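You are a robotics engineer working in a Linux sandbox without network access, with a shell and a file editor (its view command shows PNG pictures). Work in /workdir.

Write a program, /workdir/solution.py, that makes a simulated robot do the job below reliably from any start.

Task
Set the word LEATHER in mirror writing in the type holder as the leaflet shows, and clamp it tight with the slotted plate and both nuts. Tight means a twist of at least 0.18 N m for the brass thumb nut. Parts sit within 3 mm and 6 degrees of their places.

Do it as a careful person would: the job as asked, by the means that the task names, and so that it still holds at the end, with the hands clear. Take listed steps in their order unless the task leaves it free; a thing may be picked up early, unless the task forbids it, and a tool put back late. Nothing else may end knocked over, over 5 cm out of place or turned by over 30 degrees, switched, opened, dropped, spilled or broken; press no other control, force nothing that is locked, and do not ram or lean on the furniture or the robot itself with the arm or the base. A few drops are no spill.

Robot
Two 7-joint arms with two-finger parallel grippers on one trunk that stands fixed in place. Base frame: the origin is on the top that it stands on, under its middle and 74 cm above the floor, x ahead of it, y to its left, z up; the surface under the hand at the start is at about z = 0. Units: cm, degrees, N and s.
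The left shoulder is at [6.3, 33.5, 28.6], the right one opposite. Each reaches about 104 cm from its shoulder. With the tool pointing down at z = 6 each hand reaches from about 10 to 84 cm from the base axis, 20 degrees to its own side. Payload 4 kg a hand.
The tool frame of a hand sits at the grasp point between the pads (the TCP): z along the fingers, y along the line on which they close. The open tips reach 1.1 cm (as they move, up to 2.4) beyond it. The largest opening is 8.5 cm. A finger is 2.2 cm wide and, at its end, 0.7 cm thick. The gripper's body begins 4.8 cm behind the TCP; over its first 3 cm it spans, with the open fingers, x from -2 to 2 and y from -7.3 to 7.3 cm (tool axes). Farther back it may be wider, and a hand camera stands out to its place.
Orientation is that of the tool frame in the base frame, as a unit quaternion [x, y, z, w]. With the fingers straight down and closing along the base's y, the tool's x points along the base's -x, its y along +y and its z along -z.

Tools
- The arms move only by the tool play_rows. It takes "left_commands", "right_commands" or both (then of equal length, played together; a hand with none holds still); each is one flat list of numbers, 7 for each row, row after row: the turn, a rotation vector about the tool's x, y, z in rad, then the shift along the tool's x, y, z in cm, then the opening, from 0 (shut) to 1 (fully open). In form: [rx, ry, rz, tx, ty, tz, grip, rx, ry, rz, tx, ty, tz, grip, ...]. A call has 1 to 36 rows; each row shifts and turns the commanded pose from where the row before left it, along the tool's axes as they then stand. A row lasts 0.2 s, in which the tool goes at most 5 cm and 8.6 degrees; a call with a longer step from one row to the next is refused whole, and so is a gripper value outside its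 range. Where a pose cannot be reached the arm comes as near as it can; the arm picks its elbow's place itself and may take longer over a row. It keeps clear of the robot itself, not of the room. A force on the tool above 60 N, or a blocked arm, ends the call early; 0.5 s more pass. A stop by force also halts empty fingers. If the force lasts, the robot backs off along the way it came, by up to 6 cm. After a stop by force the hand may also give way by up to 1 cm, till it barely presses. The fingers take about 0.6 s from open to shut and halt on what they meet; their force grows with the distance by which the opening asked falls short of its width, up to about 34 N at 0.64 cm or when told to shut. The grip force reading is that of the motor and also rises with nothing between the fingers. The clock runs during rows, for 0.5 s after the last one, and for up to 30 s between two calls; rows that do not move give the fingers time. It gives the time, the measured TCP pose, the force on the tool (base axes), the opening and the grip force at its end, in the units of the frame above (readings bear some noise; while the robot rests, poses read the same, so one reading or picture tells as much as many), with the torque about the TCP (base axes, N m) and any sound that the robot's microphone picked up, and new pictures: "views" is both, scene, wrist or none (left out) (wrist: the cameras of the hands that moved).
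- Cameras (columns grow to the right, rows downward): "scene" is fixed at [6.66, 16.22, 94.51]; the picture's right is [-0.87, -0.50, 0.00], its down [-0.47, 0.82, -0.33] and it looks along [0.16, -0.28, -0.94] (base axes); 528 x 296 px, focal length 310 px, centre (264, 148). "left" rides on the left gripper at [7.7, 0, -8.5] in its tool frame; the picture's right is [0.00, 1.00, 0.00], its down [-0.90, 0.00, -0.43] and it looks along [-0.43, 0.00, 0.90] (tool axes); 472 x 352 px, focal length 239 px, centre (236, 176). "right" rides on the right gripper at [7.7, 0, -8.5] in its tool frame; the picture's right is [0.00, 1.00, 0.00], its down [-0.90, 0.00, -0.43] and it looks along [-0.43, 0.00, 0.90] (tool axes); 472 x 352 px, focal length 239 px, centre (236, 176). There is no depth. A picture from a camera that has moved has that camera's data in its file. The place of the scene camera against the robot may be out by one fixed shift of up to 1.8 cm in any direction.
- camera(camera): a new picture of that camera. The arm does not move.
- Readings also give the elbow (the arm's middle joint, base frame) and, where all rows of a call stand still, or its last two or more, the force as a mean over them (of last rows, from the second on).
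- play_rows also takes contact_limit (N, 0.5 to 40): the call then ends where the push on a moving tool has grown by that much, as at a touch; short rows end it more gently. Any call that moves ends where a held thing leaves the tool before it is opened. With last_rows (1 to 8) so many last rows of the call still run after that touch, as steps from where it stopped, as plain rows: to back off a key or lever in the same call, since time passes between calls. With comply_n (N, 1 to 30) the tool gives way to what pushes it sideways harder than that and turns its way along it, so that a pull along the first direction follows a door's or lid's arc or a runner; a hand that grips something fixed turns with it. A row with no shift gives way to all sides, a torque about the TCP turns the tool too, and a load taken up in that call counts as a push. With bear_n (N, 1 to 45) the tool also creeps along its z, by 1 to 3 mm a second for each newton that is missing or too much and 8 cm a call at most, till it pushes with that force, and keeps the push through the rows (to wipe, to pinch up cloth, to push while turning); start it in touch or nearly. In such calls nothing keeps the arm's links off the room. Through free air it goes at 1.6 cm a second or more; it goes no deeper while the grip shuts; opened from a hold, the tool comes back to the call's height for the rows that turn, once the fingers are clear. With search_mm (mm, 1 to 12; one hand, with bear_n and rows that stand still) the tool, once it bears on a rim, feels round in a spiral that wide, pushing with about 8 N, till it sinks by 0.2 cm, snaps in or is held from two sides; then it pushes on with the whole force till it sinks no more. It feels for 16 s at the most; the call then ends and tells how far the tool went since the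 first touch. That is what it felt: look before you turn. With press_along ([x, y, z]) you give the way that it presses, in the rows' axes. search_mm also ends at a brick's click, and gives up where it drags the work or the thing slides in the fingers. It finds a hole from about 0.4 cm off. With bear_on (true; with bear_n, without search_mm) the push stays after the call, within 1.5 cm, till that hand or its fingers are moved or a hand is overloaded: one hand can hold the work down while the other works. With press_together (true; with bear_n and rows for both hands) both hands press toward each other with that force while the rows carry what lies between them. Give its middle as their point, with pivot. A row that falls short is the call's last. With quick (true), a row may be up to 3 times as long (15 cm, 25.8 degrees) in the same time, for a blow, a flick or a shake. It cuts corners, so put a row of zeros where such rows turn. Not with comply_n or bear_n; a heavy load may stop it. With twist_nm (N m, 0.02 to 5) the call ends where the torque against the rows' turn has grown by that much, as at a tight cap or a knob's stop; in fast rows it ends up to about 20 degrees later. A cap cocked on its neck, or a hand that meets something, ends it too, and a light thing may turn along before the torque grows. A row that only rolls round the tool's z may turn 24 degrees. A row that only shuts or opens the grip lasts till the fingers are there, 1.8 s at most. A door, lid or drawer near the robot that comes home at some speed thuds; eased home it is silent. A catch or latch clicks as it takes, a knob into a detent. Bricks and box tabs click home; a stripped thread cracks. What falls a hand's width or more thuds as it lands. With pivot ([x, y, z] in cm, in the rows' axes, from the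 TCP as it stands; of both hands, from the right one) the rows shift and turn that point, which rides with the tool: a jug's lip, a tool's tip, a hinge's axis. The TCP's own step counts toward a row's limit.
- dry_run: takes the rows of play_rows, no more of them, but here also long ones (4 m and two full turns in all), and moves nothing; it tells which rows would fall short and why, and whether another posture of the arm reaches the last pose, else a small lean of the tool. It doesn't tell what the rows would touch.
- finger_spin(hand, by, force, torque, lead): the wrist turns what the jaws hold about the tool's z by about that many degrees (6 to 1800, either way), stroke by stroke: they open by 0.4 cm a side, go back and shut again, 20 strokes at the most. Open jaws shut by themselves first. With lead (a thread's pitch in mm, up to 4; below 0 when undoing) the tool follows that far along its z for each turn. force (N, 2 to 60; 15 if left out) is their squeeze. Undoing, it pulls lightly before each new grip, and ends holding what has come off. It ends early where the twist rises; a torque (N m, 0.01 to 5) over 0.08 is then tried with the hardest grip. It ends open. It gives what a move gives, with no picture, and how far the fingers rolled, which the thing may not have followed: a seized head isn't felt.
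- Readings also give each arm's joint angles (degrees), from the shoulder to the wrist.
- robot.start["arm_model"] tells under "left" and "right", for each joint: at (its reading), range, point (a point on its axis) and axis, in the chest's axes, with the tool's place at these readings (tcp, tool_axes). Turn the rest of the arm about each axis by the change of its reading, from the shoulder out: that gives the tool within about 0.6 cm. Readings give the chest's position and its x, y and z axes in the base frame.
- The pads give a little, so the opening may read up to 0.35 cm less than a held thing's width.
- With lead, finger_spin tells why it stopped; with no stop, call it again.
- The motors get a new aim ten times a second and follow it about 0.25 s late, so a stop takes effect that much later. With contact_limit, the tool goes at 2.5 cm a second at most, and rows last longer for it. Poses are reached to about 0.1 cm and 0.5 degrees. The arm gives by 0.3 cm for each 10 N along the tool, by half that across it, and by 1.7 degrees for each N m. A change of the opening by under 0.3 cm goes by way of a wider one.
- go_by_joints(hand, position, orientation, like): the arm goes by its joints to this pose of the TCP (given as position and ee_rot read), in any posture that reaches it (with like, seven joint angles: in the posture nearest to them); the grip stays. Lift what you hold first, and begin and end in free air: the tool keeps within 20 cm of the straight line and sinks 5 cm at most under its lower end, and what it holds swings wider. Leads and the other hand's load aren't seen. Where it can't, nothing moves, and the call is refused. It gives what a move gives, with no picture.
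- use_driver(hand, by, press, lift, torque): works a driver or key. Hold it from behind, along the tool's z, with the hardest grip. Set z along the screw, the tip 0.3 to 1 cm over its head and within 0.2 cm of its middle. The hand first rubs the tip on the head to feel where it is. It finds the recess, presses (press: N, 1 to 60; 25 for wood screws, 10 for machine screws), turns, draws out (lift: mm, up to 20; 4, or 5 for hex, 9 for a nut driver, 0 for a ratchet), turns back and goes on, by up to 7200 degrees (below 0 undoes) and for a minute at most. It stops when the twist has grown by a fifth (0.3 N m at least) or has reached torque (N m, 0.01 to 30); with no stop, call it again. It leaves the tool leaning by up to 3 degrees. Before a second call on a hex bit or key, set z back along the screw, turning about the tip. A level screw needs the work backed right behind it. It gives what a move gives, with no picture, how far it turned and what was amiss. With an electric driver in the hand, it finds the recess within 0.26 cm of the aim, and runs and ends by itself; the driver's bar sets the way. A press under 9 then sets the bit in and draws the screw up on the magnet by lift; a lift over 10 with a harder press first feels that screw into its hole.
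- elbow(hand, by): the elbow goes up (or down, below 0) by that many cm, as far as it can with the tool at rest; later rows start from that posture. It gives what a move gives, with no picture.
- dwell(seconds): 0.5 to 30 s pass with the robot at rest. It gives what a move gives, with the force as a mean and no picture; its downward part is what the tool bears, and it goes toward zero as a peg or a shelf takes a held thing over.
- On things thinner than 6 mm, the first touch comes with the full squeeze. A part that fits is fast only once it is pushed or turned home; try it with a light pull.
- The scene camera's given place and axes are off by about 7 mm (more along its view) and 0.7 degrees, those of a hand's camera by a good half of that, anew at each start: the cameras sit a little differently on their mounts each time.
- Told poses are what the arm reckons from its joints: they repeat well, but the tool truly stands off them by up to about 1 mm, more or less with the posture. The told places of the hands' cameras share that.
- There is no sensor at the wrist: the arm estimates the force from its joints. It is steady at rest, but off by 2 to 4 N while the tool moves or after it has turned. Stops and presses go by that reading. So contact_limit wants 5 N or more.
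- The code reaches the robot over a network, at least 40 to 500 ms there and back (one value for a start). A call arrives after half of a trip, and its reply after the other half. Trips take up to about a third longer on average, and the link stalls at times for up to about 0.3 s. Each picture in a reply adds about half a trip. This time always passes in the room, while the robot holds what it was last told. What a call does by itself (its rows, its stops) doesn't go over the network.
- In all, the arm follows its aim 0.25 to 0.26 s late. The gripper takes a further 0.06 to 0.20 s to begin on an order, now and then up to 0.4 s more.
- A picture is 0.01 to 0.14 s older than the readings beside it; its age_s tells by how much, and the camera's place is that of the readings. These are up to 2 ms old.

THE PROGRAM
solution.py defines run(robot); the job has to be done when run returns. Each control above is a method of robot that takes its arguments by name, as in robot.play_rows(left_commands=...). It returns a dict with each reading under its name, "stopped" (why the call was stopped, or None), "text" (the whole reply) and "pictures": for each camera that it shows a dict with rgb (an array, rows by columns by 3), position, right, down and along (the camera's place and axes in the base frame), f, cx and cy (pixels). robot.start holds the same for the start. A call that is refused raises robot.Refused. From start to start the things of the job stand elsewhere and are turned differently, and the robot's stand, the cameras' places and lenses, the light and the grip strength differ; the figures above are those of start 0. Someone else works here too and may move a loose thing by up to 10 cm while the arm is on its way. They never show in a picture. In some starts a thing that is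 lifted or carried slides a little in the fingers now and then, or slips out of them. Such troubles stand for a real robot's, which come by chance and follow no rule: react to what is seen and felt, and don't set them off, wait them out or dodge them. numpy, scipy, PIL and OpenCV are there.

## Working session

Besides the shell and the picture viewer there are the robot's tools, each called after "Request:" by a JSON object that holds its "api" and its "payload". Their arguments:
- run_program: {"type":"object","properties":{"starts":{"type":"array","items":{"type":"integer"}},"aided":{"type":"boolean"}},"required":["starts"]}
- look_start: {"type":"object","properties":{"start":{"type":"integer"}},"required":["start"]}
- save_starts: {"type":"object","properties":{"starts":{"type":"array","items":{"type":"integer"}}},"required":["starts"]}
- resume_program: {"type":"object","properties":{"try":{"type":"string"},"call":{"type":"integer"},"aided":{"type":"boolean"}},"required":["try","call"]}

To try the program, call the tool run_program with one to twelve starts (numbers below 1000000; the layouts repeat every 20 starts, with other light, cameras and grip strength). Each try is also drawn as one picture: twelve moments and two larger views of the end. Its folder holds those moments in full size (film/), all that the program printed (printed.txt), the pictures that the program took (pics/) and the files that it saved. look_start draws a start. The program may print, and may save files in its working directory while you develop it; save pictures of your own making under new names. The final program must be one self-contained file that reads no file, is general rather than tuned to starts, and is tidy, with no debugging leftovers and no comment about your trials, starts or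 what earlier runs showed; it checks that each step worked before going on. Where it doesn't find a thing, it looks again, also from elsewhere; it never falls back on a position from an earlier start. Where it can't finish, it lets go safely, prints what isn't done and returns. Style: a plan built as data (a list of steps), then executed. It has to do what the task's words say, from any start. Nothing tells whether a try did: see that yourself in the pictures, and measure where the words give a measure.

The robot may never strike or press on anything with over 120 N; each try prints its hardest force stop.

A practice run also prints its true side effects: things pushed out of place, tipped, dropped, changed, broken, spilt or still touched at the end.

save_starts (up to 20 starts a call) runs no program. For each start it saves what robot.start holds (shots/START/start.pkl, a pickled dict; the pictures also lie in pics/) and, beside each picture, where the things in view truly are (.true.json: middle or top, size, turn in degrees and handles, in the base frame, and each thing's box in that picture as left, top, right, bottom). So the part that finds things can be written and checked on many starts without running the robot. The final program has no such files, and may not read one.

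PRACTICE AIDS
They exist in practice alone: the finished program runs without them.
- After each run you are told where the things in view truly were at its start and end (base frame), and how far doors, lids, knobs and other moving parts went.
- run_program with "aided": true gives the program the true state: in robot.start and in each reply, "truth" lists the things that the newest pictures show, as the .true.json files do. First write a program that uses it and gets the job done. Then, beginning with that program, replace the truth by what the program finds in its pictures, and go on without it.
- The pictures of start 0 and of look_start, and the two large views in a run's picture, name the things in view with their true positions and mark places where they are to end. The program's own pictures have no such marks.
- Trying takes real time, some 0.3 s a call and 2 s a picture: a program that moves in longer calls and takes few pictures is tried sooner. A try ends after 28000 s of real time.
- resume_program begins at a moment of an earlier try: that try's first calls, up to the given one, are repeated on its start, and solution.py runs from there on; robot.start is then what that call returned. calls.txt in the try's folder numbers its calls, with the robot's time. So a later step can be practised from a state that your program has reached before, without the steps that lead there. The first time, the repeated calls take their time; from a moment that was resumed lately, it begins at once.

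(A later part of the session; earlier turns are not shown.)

Request:
{"api": "run_program", "payload": {"starts": [1,0,9,10], "aided": true}}

```text
start 1: the program ran to its end; ended at 638 s after 209 calls; force stops 0; side effects: none; picture: runs/009_start1/film.png
truly, at the start (base frame, cm): letter l type middle [41.0, -15.9, 1.4], turned -82.0 degrees; letter e type middle [34.3, -12.5, 1.4], turned -105.0 degrees; letter a type middle [44.1, -19.8, 1.4], turned -39.0 degrees; letter t type middle [43.0, 18.4, 1.4], turned -54.0 degrees; letter h type middle [23.6, 18.8, 1.4], turned -2.0 degrees; letter e type middle [29.6, -12.0, 1.4], turned 1.0 degrees; letter r type middle [24.3, -6.8, 1.4], turned 86.0 degrees; slotted plate middle [37.0, 23.5, 1.7], turned 0.0 degrees; brass thumb nut middle [21.3, -25.3, 0.6], turned 107.0 degrees; brass thumb nut middle [17.9, 0.3, 0.6], turned -142.0 degrees; leaflet middle [62.2, 9.7, 13.3], turned -88.0 degrees; letter m type middle [44.2, 6.7, 2.0], turned -90.0 degrees; letter v type middle [38.8, 0.1, 2.0], turned -90.0 degrees; type board middle [41.5, 4.5, 0.5], turned -90.0 degrees; plate rest middle [37.0, 23.5, 0.7], turned -90.0 degrees
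truly, at the end (base frame, cm): letter l type middle [30.0, 0.0, 3.0], turned -90.0 degrees; letter e type middle [30.0, 1.3, 3.0], turned -90.0 degrees; letter a type middle [30.0, 2.8, 3.0], turned -90.0 degrees; letter t type middle [30.0, 4.4, 3.0], turned -90.0 degrees; letter h type middle [30.0, 5.9, 3.0], turned -90.0 degrees; letter e type middle [30.0, 7.4, 3.0], turned -90.0 degrees; letter r type middle [30.0, 8.9, 3.0], turned -90.0 degrees; slotted plate middle [34.2, 2.9, 3.5], turned -129.0 degrees; brass thumb nut middle [34.5, -4.4, 0.6], turned 42.0 degrees; brass thumb nut middle [30.0, 13.1, 3.3], turned -172.0 degrees; letter v type middle [38.9, 0.1, 2.0], turned -91.0 degrees; type board middle [41.7, 4.5, 0.5], turned -91.0 degrees; letter m type middle [44.4, 6.7, 2.0], turned -91.0 degrees; plate rest middle [36.6, 23.1, 0.7], turned -90.0 degrees; leaflet middle [62.2, 9.7, 13.3], turned -88.0 degrees; white stiffener frame middle [34.0, 43.7, 1.5], turned 0.0 degrees

start 0: the program ran to its end; ended at 460 s after 217 calls; force stops 1, the hardest at 60 N; side effects: none; picture: runs/009_start0/film.png
truly, at the start (base frame, cm): letter l type middle [22.9, -25.7, 1.4], turned -76.0 degrees; letter e type middle [39.0, -25.7, 1.4], turned -81.0 degrees; letter a type middle [29.2, -11.5, 1.4], turned -95.0 degrees; letter t type middle [39.8, 21.6, 1.4], turned 116.0 degrees; letter h type middle [37.2, -16.1, 1.4], turned -32.0 degrees; letter e type middle [21.9, -11.6, 1.4], turned 95.0 degrees; letter r type middle [17.7, -22.2, 1.4], turned -138.0 degrees; slotted plate middle [25.0, 21.5, 1.7], turned 10.0 degrees; brass thumb nut middle [17.3, -15.9, 0.6], turned 64.0 degrees; brass thumb nut middle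 [18.4, -0.1, 0.6], turned 171.0 degrees; leaflet middle [54.8, 10.1, 13.3], turned -87.0 degrees; letter m type middle [39.2, 6.7, 2.0], turned -90.0 degrees; letter v type middle [33.8, 0.1, 2.0], turned -90.0 degrees; type board middle [36.5, 4.5, 0.5], turned -90.0 degrees
truly, at the end (base frame, cm): letter l type middle [25.0, 0.0, 3.0], turned -90.0 degrees; letter e type middle [25.0, 1.2, 3.0], turned -90.0 degrees; letter a type middle [25.0, 2.7, 3.0], turned -90.0 degrees; letter t type middle [25.1, 4.4, 3.0], turned -90.0 degrees; letter h type middle [25.0, 5.9, 3.0], turned -90.0 degrees; letter e type middle [15.2, -6.8, 0.7], turned -131.0 degrees; letter r type middle [25.0, 8.6, 3.0], turned -90.0 degrees; slotted plate middle [24.7, 22.8, 1.6], turned 10.0 degrees; brass thumb nut middle [25.0, -4.1, 3.3], turned 68.0 degrees; brass thumb nut middle [17.7, -0.8, 0.6], turned -174.0 degrees; letter v type middle [33.8, 0.1, 2.0], turned -90.0 degrees; type board middle [36.5, 4.5, 0.5], turned -90.0 degrees; letter m type middle [39.2, 6.7, 2.0], turned -90.0 degrees; plate rest middle [25.0, 21.5, 0.7], turned -80.0 degrees; leaflet middle [54.8, 10.1, 13.3], turned -87.0 degrees; zip rest middle [29.0, 47.0, 0.7], turned -90.0 degrees

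start 9: the program ran to its end; ended at 400 s after 195 calls; force stops 0; side effects: none; picture: runs/009_start9/film.png
truly, at the start (base frame, cm): letter l type middle [19.0, 7.4, 1.4], turned -83.0 degrees; letter e type middle [35.7, 18.2, 1.4], turned -146.0 degrees; letter a type middle [26.1, -15.0, 1.4], turned 77.0 degrees; letter t type middle [25.0, 11.6, 1.4], turned -125.0 degrees; letter h type middle [21.1, -0.9, 1.4], turned 80.0 degrees; letter e type middle [34.0, -20.3, 1.4], turned -90.0 degrees; letter r type middle [41.2, -17.3, 1.4], turned -86.0 degrees; slotted plate middle [27.4, 29.2, 1.7], turned 33.0 degrees; brass thumb nut middle [15.7, 12.9, 0.6], turned 117.0 degrees; brass thumb nut middle [37.0, -12.3, 0.6], turned -80.0 degrees; leaflet middle [60.1, 12.0, 13.3], turned -86.0 degrees; letter m type middle [44.2, 6.7, 2.0], turned -90.0 degrees; type board middle [41.5, 4.5, 0.5], turned -90.0 degrees; letter v type middle [38.8, 0.1, 2.0], turned -90.0 degrees; plate rest middle [27.4, 29.2, 0.7], turned -57.0 degrees; white stiffener frame middle [34.0, 43.7, 1.5], turned 0.0 degrees
truly, at the end (base frame, cm): letter l type middle [30.0, 0.0, 3.0], turned -90.0 degrees; letter e type middle [30.0, 1.2, 3.0], turned -90.0 degrees; letter a type middle [30.0, 2.7, 3.0], turned -90.0 degrees; letter t type middle [30.0, 4.3, 3.0], turned -90.0 degrees; letter h type middle [30.0, 5.8, 3.0], turned -90.0 degrees; letter e type middle [30.0, 7.3, 3.0], turned -90.0 degrees; letter r type middle [30.0, 8.9, 3.0], turned -90.0 degrees; slotted plate middle [34.2, 5.1, 1.4], turned -90.0 degrees; brass thumb nut middle [35.4, -4.0, 1.5], turned -109.0 degrees; brass thumb nut middle [36.2, 14.2, 1.3], turned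 90.0 degrees; letter v type middle [38.9, 0.1, 2.0], turned -91.0 degrees; type board middle [41.6, 4.5, 0.5], turned -91.0 degrees; letter m type middle [44.3, 6.7, 2.0], turned -91.0 degrees; plate rest middle [27.4, 29.2, 0.7], turned -57.0 degrees; leaflet middle [60.1, 12.0, 13.3], turned -86.0 degrees; white stiffener frame middle [34.0, 43.7, 1.5], turned 0.0 degrees

start 10: the program ran to its end; ended at 655 s after 214 calls; force stops 0; side effects: none; picture: runs/009_start10/film.png
truly, at the start (base frame, cm): letter l type middle [39.6, 34.2, 1.4], turned 92.0 degrees; letter e type middle [38.2, -23.4, 1.4], turned 133.0 degrees; letter a type middle [21.4, -20.4, 1.4], turned -86.0 degrees; letter t type middle [18.7, 11.2, 1.4], turned -91.0 degrees; letter h type middle [35.8, 29.9, 1.4], turned -25.0 degrees; letter e type middle [35.6, -12.8, 1.4], turned -55.0 degrees; letter r type middle [26.1, 29.9, 1.4], turned -156.0 degrees; slotted plate middle [38.9, 22.2, 1.7], turned -1.0 degrees; brass thumb nut middle [20.8, 0.8, 0.6], turned 144.0 degrees; brass thumb nut middle [22.3, 5.8, 0.6], turned -178.0 degrees; black zip middle [34.0, 50.3, 1.7], turned 0.0 degrees; white stiffener frame middle [34.0, 43.7, 1.5], turned 0.0 degrees; letter v type middle [38.8, 0.1, 2.0], turned -90.0 degrees; zip rest middle [34.0, 47.0, 0.7], turned -90.0 degrees; letter m type middle [44.2, 6.7, 2.0], turned -90.0 degrees; type board middle [41.5, 4.5, 0.5], turned -90.0 degrees
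truly, at the end (base frame, cm): letter l type middle [30.0, 0.0, 3.0], turned -90.0 degrees; letter e type middle [30.0, 1.3, 3.0], turned -90.0 degrees; letter a type middle [30.0, 2.8, 3.0], turned -90.0 degrees; letter t type middle [30.0, 4.4, 3.0], turned -90.0 degrees; letter h type middle [30.0, 5.9, 3.0], turned -91.0 degrees; letter e type middle [30.0, 7.3, 3.0], turned -90.0 degrees; letter r type middle [30.0, 8.8, 3.0], turned -90.0 degrees; slotted plate middle [30.0, 4.4, 2.5], turned -90.0 degrees; brass thumb nut middle [30.0, -4.1, 3.3], turned 4.0 degrees; brass thumb nut middle [30.0, 13.1, 3.3], turned 89.0 degrees; letter v type middle [38.8, 0.1, 2.0], turned -90.0 degrees; type board middle [41.5, 4.5, 0.5], turned -90.0 degrees; letter m type middle [44.2, 6.7, 2.0], turned -90.0 degrees; plate rest middle [38.9, 22.2, 0.7], turned -91.0 degrees; leaflet middle [62.6, -0.1, 13.3], turned -90.0 degrees; zip rest middle [34.0, 47.0, 0.7], turned -90.0 degrees
```

```bash
cd /workdir && cut -c1-330 runs/009_start10/log.txt | head -42; echo ...; sed -n '/^PLATE/,$p' runs/009_start10/log.txt | cut -c1-520
```

```text
left None [34.  0. 35.] err [0. 0. 0.] [0. 0. 0.] q [ 29.  19. -30.  78.   9.  85.  32.] elb [18. 27. 68.] t 18.8 []
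TYPE l left {'name': 'letter l type', 'centre': [39.6, 34.2, 1.4], 'size': [1.2, 2.4, 2.8], 'yaw': 92.0, 'tilt': 0, 'foot_top_z': [0.0, 2.8]}
left None [39.6 34.2 11. ] err [0. 0. 0.] [0. 0. 0.] q [ 10.  22.  16. 124. -10.  36. -79.] elb [22. 31. 68.] t 23.8 []
  snap 0 hover l tcp [39.5  34.25 11.03] err [-0.1   0.05  0.03] [-0.14 -0.03  0.17] []
left None [39.62 33.6   6.5 ] err [0. 0. 0.] [0. 0. 0.] q [  8.  28.  13. 126. -14.  27. -77.] elb [26. 31. 66.] t 24.8 []
  snap 1 low l tcp [39.52 33.57  6.6 ] err [-0.1  -0.03  0.1 ] [-0.08  0.    0.06] []
  lin [39.62 33.6   3.5 ] {} t 26.2 p [39.58 33.59  3.55] F [-0.1 -0.5  4.1] T [-0.29 -0.45 -0.01] w 3.43 g 0.0 []
  lin [39.62 33.6   3.5 ] {} t 27.3 p [39.55 33.59  3.52] F [ 0.  -0.4  4.4] T [-0.41 -0.31 -0.12] w 1.78 g 26.8 []
  snap 2 gripped l tcp [39.53 33.56  3.57] err [-0.09 -0.04  0.07] [-0.11 -0.02  0.05] [('letter l type', [39.6, 34.2, 1.4], 92.0, 0)]
  lin [39.62 33.6  10.  ] {} t 29.1 p [39.57 33.61 10.03] F [1.2 0.  2.2] T [-0.39 -0.22 -0.07] w 1.78 g 26.8 []
left None [30.    0.89  9.  ] err [0. 0. 0.] [0. 0. 0.] q [ 30.  35. -34. 112.  29.  41.   9.] elb [27. 22. 63.] t 34.1 []
  snap 3 carried l tcp [29.95  0.8   8.97] err [-0.05 -0.09 -0.03] [-0.18  0.12  0.25] [('letter l type', [30.0, 0.1, 6.8], -90.0, 0)]
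  lin [30.    0.89  6.1 ] {'contact_limit': 8} t 36.1 p [29.94  0.97  6.07] F [ 1.2 -0.6  0. ] T [0.43 0.11 0.22] w 1.78 g 26.5 []
  lin [30.    0.59  6.  ] {} t 36.9 p [30.    0.56  5.92] F [ 0.7 -0.6 -0.8] T [0.2  0.2  0.13] w 1.78 g 27.0 []
  snap 4 above l tcp [29.98  0.59  5.97] err [-0.02  0.   -0.03] [-0.06 -0.03  0.25] [('letter l type', [30.0, -0.2, 3.8], -90.0, 0)]
  lin [30.    0.59  5.1 ] {'contact_limit': 8} t 39.2 p [29.95  0.68  5.09] F [-2.1  4.   4.3] T [ 0.29 -0.53  0.18] w 1.78 g 27.1 []
  snap 5 in l tcp [29.91  0.69  5.16] err [-0.09  0.1   0.06] [ 0.19 -0.03  0.23] [('letter l type', [30.0, 0.0, 3.0], -90.0, 0)]
  lin [30.    0.59  5.1 ] {} t 40.9 p [29.95  0.68  5.09] F [-2.3  1.   1.1] T [ 0.14 -0.6   0.16] w 2.59 g 0.0 []
  lin [30.    0.59  9.1 ] {} t 42.1 p [29.99  0.6   9.01] F [-2.1  0.4 -0.2] T [-0.01 -0.4   0.03] w 2.59 g 0.0 []
  snap 6 set l tcp [29.96  0.55  9.09] err [-0.04 -0.04 -0.01] [ 0.19 -0.09  0.21] []
left None [30.    0.59 35.  ] err [0. 0. 0.] [0. 0. 0.] q [ 22.  17. -43.  83.  12.  84.  25.] elb [17. 29. 69.] t 44.1 []
left None [52. 30. 60.] err [0. 0. 0.] [0. 0. 0.] q [-7. -7. -9. 76. -2. 66.  2.] elb [ 1. 33. 70.] t 48.0 []
right None [34.  0. 35.] err [0. 0. 0.] [0. 0. 0.] q [ 30.  19. -29.  78.   9.  85.  32.] elb [ 18. -27.  68.] t 51.1 []
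TYPE e right {'name': 'letter e type', 'centre': [38.2, -23.4, 1.4], 'size': [1.3, 2.4, 2.8], 'yaw': 133.0, 'tilt': 0, 'foot_top_z': [0.0, 2.8]}
right None [ 38.2 -23.4  11. ] err [0. 0. 0.] [0. 0. 0.] q [ 20.  22.   5. 124.  -3.  35. -60.] elb [ 21. -28.  68.] t 55.3 []
  snap 7 hover e tcp [ 38.29 -23.42  10.96] err [ 0.09 -0.02 -0.04] [-0.15 -0.13 -0.13] []
right None [ 38.58 -23.8    6.5 ] err [0. 0. 0.] [0. 0. 0.] q [ 19.  28.   4. 126.  -4.  26. -58.] elb [ 25. -27.  66.] t 56.3 []
  snap 8 low e tcp [ 38.66 -23.74   6.48] err [ 0.08  0.06 -0.02] [-0.15 -0.13 -0.05] []
  lin [ 38.58 -23.8    3.5 ] {} t 57.8 p [ 38.52 -23.83   3.53] F [-0.6 -1.4 -5.1] T [0.07 0.09 0.  ] w 3.43 g 0.1 []
  lin [ 38.58 -23.8    3.5 ] {} t 59.0 p [ 38.52 -23.83   3.53] F [-0.1 -1.9 -5. ] T [0.11 0.17 0.  ] w 1.78 g 27.4 []
  snap 9 gripped e tcp [ 38.63 -23.8    3.48] err [ 0.06  0.   -0.02] [-0.13 -0.16 -0.05] [('letter e type', [38.2, -23.4, 1.4], 133.0, 0)]
  lin [ 38.58 -23.8   10.  ] {} t 60.8 p [ 38.54 -23.75  10.04] F [ 0.1 -0.4 -6.9] T [-0.23 -0.07 -0.13] w 1.78 g 26.4 []
right None [30.    2.12  9.  ] err [0. 0. 0.] [0. 0. 0.] q [ 35.  36. -30. 107.  26.  43.  10.] elb [ 27. -19.  63.] t 64.9 []
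  snap 10 carried e tcp [30.08  2.21  8.94] err [ 0.08  0.09 -0.06] [-0.06 -0.08 -0.11] [('letter e type', [30.0, 1.7, 6.9], -90.0, 0)]
  lin [30.    2.12  6.1 ] {'contact_limit': 8} t 66.9 p [29.95  2.13  6.08] F [0.9 0.2 0.1] T [-0.1   0.14  0.  ] w 1.78 g 26.6 []
  lin [30.    1.82  6.  ] {} t 67.7 p [29.99  1.77  6.01] F [ 0.6  0.3 -0.6] T [-0.09  0.04  0.07] w 1.78 g 26.7 []
  snap 11 above e tcp [30.15  1.79  5.94] err [ 0.15 -0.03 -0.06] [-0.08 -0.12 -0.22] [('letter l type', [29.9, 0.0, 3.0], -90.0, 0), ('letter e type', [30.0, 1.3, 3.9], -90.0, 0)]
  lin [30.    1.82  5.1 ] {'contact_limit': 8} t 69.9 p [29.98  1.87  5.13] F [-0.6 -0.5 -0.7] T [ 0.2   0.06 -0.04] w 1.78 g 26.5 []
  snap 12 in e tcp [30.11  1.91  5.09] err [ 0.11  0.09 -0.01] [-0.03 -0.07 -0.2 ] [('letter l type', [29.9, 0.0, 3.0], -90.0, 0), ('letter e type', [30.0, 1.4, 3.0], -90.0, 0)]
  lin [30.    1.82  5.1 ] {} t 71.2 p [29.99  1.86  5.13] F [-0.7 -0.8 -0.3] T [ 0.2   0.03 -0.1 ] w 2.59 g 0.1 []
  lin [30.    1.82  9.1 ] {} t 72.4 p [30.    1.83  9.09] F [ 0.3 -2.2 -0.5] T [ 0.63  0.04 -0.25] w 2.59 g 0.0 []
  snap 13 set e tcp [30.11  1.9   9.07] err [ 0.11  0.08 -0.03] [-0.03 -0.11 -0.22] []
...
PLATE left {'name': 'slotted plate', 'centre': [38.9, 22.2, 1.7], 'size': [20.0, 4.0, 0.5], 'yaw': -1.0, 'tilt': 0, 'foot_top_z': [1.4, 1.9]}
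left None [38.9 22.2 11. ] err [0. 0. 0.] [0. 0. 0.] q [ -0.  25. -24. 121.  16.  37. -34.] elb [23. 34. 67.] t 215.9 []
  snap 49 hover plate tcp [38.78 22.09 10.98] err [-0.12 -0.11 -0.02] [ 0.06 -0.17  0.07] []
left None [38.9 22.2  7. ] err [0. 0. 0.] [0. 0. 0.] q [  3.  30. -20. 123.  20.  30. -38.] elb [27. 32. 65.] t 217.1 []
  snap 50 low plate tcp [38.79 22.13  6.92] err [-0.11 -0.07 -0.08] [ 0.11 -0.1  -0.03] []
  lin [38.9  22.2   3.65] {} t 218.7 p [38.83 22.12  3.54] F [ 0.4 -0.1  2.1] T [-0.16  0.    0.14] w 5.98 g 0.1 []
  lin [38.9  22.2   3.65] {} t 220.3 p [38.84 22.13  3.56] F [0.4 0.2 2. ] T [ 0.02 -0.01  0.19] w 3.99 g 26.8 []
  snap 51 gripped plate tcp [38.81 22.08  3.62] err [-0.09 -0.12 -0.03] [ 0.1  -0.19 -0.01] [('slotted plate', [38.9, 22.1, 1.7], -1.0, 0), ('plate rest', [38.9, 22.2, 0.7], -91.0, 0)]
  lin [38.9 22.2 10. ] {} t 222.1 p [38.86 22.13  9.95] F [-0.2 -0.1 -1.8] T [ 0.    0.03 -0.1 ] w 3.99 g 26.5 []
left None [30.   4.5 10. ] err [0. 0. 0.] [0. 0. 0.] q [ 17.  35. -46. 116.  37.  44.   4.] elb [29. 26. 63.] t 225.0 []
  snap 52 carried plate tcp [29.89  4.44 10.  ] err [-0.11 -0.06  0.  ] [-0.07  0.1   0.03] [('slotted plate', [29.9, 4.4, 8.1], -90.0, 0)]
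  lin [30.    4.5   6.95] {} t 226.7 p [29.88  4.48  6.86] F [ 0.4  1.2 -1.8] T [-0.37  0.07  0.13] w 3.99 g 26.4 []
  snap 53 above plate tcp [29.86  4.48  6.93] err [-0.14 -0.02 -0.02] [-0.07  0.13  0.08] [('letter a type', [30.0, 2.8, 3.0], -90.0, 0), ('letter t type', [30.0, 4.4, 3.0], -90.0, 0), ('letter h type', [30.0, 5.9, 3.0], -90.0, 0), ('letter e type', [30.0, 7.3, 3.0], -90.0, 0), ('slotted plate', [29.9, 4.4, 5.0], -89.0, 0)]
  lin [30.   4.5  4.5] {'contact_limit': 8} t 231.1 p [29.99  4.46  4.6 ] F [-0.2  0.3  0.8] T [ 0.05  0.06 -0.07] w 3.99 g 27.5 []
  snap 54 in plate tcp [29.95  4.42  4.67] err [-0.05 -0.08  0.17] [-0.33  0.16  0.09] [('letter l type', [29.9, 0.0, 3.0], -90.0, 0), ('letter e type', [30.0, 1.3, 3.0], -90.0, 0), ('letter a type', [30.0, 2.8, 3.0], -90.0, 0), ('letter t type', [30.0, 4.4, 3.0], -90.0, 0), ('letter h type', [30.0, 5.9, 3.0], -90.0, 0), ('letter e type', [30.0, 7.3, 3.0], -90.0, 0), ('letter r type', [30.0, 8.8, 3.0], -90.0, 0), ('slotted plate', [30.0, 4.4, 2.7], -90.0, 1)]
  lin [30.   4.5  4.5] {} t 232.4 p [29.98  4.44  4.48] F [-1.1 -0.5  0. ] T [ 0.22 -0.04 -0.13] w 5.56 g 0.1 []
  lin [30.   4.5 10.5] {} t 233.8 p [29.97  4.42 10.55] F [-0.1  0.2  0.1] T [ 0.16  0.1  -0.14] w 5.56 g 0.0 []
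  snap 55 set plate tcp [29.92  4.42 10.6 ] err [-0.08 -0.08  0.1 ] [-0.03 -0.23  0.12] []
NUT left {'name': 'brass thumb nut', 'centre': [20.8, 0.8, 0.6], 'size': [2.6, 2.6, 1.1], 'yaw': 144.0, 'tilt': 0, 'foot_top_z': [0.0, 1.1]}
left None [20.8  0.8  9. ] err [0. 0. 0.] [0. 0. 0.] q [ 40.  31. -35. 120.  30.  37. -35.] elb [23. 20. 65.] t 235.4 []
  snap 56 hover nut tcp [20.68  0.74  9.08] err [-0.12 -0.06  0.08] [ 0.1  -0.16 -0.04] []
left None [20.8  0.8  6. ] err [0. 0. 0.] [0. 0. 0.] q [ 42.  35. -32. 122.  35.  33. -40.] elb [24. 18. 63.] t 236.5 []
  snap 57 low nut tcp [20.67  0.75  6.01] err [-0.13 -0.05  0.01] [ 0.09 -0.08 -0.08] []
  lin [20.8  0.8  2.6] {} t 238.1 p [20.73  0.8   2.57] F [-0.3 -0.6  0.9] T [ 0.26 -0.16 -0.17] w 4.03 g 0.1 []
  lin [20.8  0.8  2.6] {} t 239.3 p [20.73  0.8   2.58] F [-0.7 -0.8  0.9] T [ 0.31 -0.31 -0.13] w 2.42 g 26.8 []
  snap 58 gripped nut tcp [20.7   0.78  2.62] err [-0.1  -0.02  0.02] [ 0.1 -0.1 -0.1] [('brass thumb nut', [20.7, 0.8, 0.6], 143.0, 1)]
  lin [20.8  0.8 10. ] {} t 241.2 p [20.7   0.75  9.95] F [ 0.  -1.  -0.6] T [ 0.15 -0.13 -0.15] w 2.42 g 26.4 []
left None [30.  -4.1 10. ] err [0. 0. 0.] [0. 0. 0.] q [ 28.  42. -45. 103.  37.  51.   0.] elb [31. 20. 60.] t 242.7 []
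  snap 59 carried nut tcp [29.92 -4.16 10.01] err [-0.08 -0.06  0.01] [ 0.15  0.03 -0.02] [('brass thumb nut', [29.9, -4.2, 7.9], 113.0, 1)]
  lin [30.  -4.1  6.7] {} t 244.3 p [29.92 -4.16  6.7 ] F [-0.9 -1.   0.3] T [ 0.47  0.02 -0.19] w 2.42 g 26.4 []
  snap 60 above nut tcp [29.88 -4.17  6.76] err [-0.12 -0.07  0.06] [0.1  0.03 0.03] [('brass thumb nut', [29.9, -4.2, 4.7], 113.0, 1)]
  lin [30.  -4.1  5.2] {'contact_limit': 6} t 247.3 p [30.01 -4.07  5.98] F [ 0.5  0.6 -0.5] T [-0.32 -0.16  0.03] w 2.42 g 27.0 ["stopped in row 11 (left hand): the force on the tool changed by as much as was asked; the commanded pose now lies on the row's line, as far along as the tool got"]
  snap 61 on nut tcp [29.96 -4.11  6.03] err [-0. -0. -0.] [-0.01  0.02  0.  ] [('brass thumb nut', [30.0, -4.1, 3.9], 113.0, 0)]
  spin t 309.4 p [30.02 -4.05  5.7 ] F [-1.8 -0.1 -6.1] T [ 0.2  -0.19 -0.01] w 3.71 g 0.0 ['fingers rolled: 900.0', 'strokes: 6'] {'stopped': None, 'time': 309.4, 'fingers rolled': 900.0, 'strokes': 6}
  snap 62 spun nut tcp [29.98 -4.06  5.76] err [ 0.01  0.04 -0.27] [  0.12  -0.25 179.8 ] [('letter l type', [30.0, 0.0, 3.0], -90.0, 0), ('brass thumb nut', [30.0, -4.1, 3.7], -67.0, 0)]
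  spin t 381.3 p [30.01 -4.12  5.41] F [-1.   1.6 -6.9] T [ 0.04  0.   -0.03] w 3.71 g 0.2 ['fingers rolled: 900.0', 'strokes: 6'] {'stopped': None, 'time': 381.3, 'fingers rolled': 900.0, 'strokes': 6}
  snap 63 spun nut tcp [29.98 -4.13  5.46] err [ 0.   -0.07 -0.3 ] [ 0.73 -0.02 -0.47] [('letter l type', [30.0, 0.0, 3.0], -90.0, 0), ('brass thumb nut', [30.0, -4.1, 3.4], 112.0, 0)]
  spin t 432.9 p [30.03 -4.09  5.24] F [-1.   0.6 -2.7] T [-0.24 -0.1  -0.07] w 3.71 g 0.0 ['fingers rolled: 464.0', 'strokes: 5', 'stopped: the twist at the wrist rose to the torque asked for'] {'stopped': 'the twist at the wrist rose to the torque asked for', 'time': 432.9, 'fingers rolled': 464.0, 'strokes': 5}
  snap 64 spun nut tcp [30.   -4.09  5.3 ] err [ 0.03  0.04 -0.17] [  0.31  -1.48 117.68] [('letter l type', [30.0, 0.0, 3.0], -90.0, 0), ('brass thumb nut', [30.0, -4.1, 3.3], 4.0, 0)]
  lin [30.   -4.09 10.3 ] {} t 434.6 p [30.01 -4.1  10.28] F [ 0.2  0.8 -3.8] T [-0.16  0.11  0.22] w 4.03 g 0.0 []
  snap 65 set nut tcp [29.97 -4.13 10.33] err [-0.03 -0.04  0.03] [-0.03 -0.02  0.03] []
NUT left {'name': 'brass thumb nut', 'centre': [22.3, 5.8, 0.6], 'size': [2.6, 2.6, 1.1], 'yaw': -178.0, 'tilt': 0, 'foot_top_z': [0.0, 1.1]}
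left None [22.3  5.8  9. ] err [0. 0. 0.] [0. 0. 0.] q [ 48.  24. -14. 127.  11.  30. -10.] elb [18. 21. 67.] t 437.9 []
  snap 66 hover nut tcp [22.28  5.79  9.07] err [-0.02 -0.01  0.07] [0.03 0.21 0.18] []
left None [22.3  5.8  6. ] err [0. 0. 0.] [0. 0. 0.] q [ 50.  28. -12. 129.  13.  24. -12.] elb [19. 18. 66.] t 439.1 []
  snap 67 low nut tcp [22.22  5.8   5.94] err [-0.08 -0.   -0.06] [0.11 0.28 0.16] []
  lin [22.3  5.8  2.6] {} t 440.7 p [22.26  5.81  2.61] F [ 1.   0.8 -0.2] T [-0.4   0.06  0.29] w 4.03 g 0.0 []
  lin [22.3  5.8  2.6] {} t 441.9 p [22.27  5.81  2.61] F [ 0.3  0.9 -0.6] T [-0.42 -0.12  0.3 ] w 2.45 g 27.4 []
  snap 68 gripped nut tcp [22.24  5.78  2.66] err [-0.06 -0.02  0.06] [0.06 0.22 0.14] [('brass thumb nut', [22.2, 5.8, 0.6], -171.0, 0)]
  lin [22.3  5.8 10. ] {} t 443.8 p [22.31  5.78  9.98] F [1.3 0.7 0.4] T [-0.32  0.24  0.14] w 2.45 g 27.4 []
left None [30.  13.1 10. ] err [0. 0. 0.] [0. 0. 0.] q [ 21.  23. -23. 128.  16.  32.  33.] elb [21. 28. 67.] t 445.2 []
  snap 69 carried nut tcp [29.97 13.1  10.  ] err [-0.03  0.    0.  ] [-0.06  0.09  0.42] [('brass thumb nut', [30.0, 13.1, 7.9], 160.0, 0)]
  lin [30.  13.1  6.7] {} t 446.8 p [29.94 13.15  6.71] F [-0.5  0.7 -0.7] T [-0.05  0.09  0.01] w 2.45 g 26.8 []
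  snap 70 above nut tcp [29.9  13.15  6.75] err [-0.1   0.05  0.05] [-0.07  0.05  0.44] [('brass thumb nut', [29.9, 13.1, 4.7], 160.0, 0)]
  lin [30.  13.1  5.2] {'contact_limit': 6} t 449.3 p [30.01 13.13  6.  ] F [ 0.9 -0.6  0.5] T [-0.22 -0.08  0.13] w 2.42 g 27.4 ["stopped in row 8 (left hand): the force on the tool changed by as much as was asked; the commanded pose now lies on the row's line, as far along as the tool got"]
  snap 71 on nut tcp [29.99 13.1   6.08] err [-0. -0. -0.] [-0.  0.  0.] [('brass thumb nut', [30.0, 13.1, 3.9], 159.0, 0)]
  spin t 512.4 p [29.99 13.09  5.7 ] F [-0.4 -0.9 -7. ] T [ 0.32  0.1  -0.09] w 3.71 g 0.0 ['fingers rolled: 900.0', 'strokes: 6'] {'stopped': None, 'time': 512.4, 'fingers rolled': 900.0, 'strokes': 6}
  snap 72 spun nut tcp [29.93 13.07  5.77] err [-0.05 -0.02 -0.31] [ -0.04   0.48 179.4 ] [('brass thumb nut', [30.0, 13.1, 3.7], -22.0, 0)]
  spin t 584.3 p [30.01 13.14  5.53] F [-1.1 -1.  -5.6] T [ 0.27 -0.12  0.05] w 3.71 g 0.1 ['fingers rolled: 900.0', 'strokes: 6'] {'stopped': None, 'time': 584.3, 'fingers rolled': 900.0, 'strokes': 6}
  snap 73 spun nut tcp [29.99 13.1   5.6 ] err [ 0.05  0.03 -0.17] [ 0.41  0.2  -0.14] [('brass thumb nut', [30.0, 13.1, 3.4], 157.0, 0)]
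  spin t 643.7 p [30.01 13.12  5.4 ] F [ 0.9  0.5 -0.4] T [-0.27  0.03  0.01] w 3.71 g 0.0 ['fingers rolled: 373.0', 'strokes: 6', 'stopped: the twist at the wrist rose to the torque asked for'] {'stopped': 'the twist at the wrist rose to the torque asked for', 'time': 643.7, 'fingers rolled': 373.0, 'strokes': 6}
  snap 74 spun nut tcp [29.99 13.09  5.45] err [-0.   -0.02 -0.14] [  0.68  -0.62 156.85] [('letter r type', [30.0, 8.8, 3.0], -90.0, 0), ('brass thumb nut', [30.0, 13.1, 3.3], 89.0, 0)]
  lin [29.99 13.09 10.45] {} t 645.4 p [30.01 13.14 10.41] F [ 0.5  0.7 -1.3] T [-0.33 -0.03 -0.04] w 4.03 g 0.1 []
  snap 75 set nut tcp [29.96 13.13 10.47] err [-0.02  0.04  0.01] [-0.01 -0.07  0.02] []
left final [30.   4.5 14. ] err [-0.05 -0.    0.02] [-0.1   0.12 -0.17] q [ 25.  26. -33. 114.  19.  46.  22.] elb [22. 26. 67.] t 647.2 []
left final [30.   4.5 14. ] err [-0.02 -0.01 -0.04] [ 0.05  0.06 -0.06] q [ 14.  32. -51. 113.  32.  50.  78.] elb [27. 29. 65.] t 650.1 []
left final [30.   4.5 14. ] err [ 0.02 -0.01  0.01] [ 0.29 -0.11  0.09] q [ 40.  23. -13. 114.   8.  44. -38.] elb [19. 23. 67.] t 654.5 []
```

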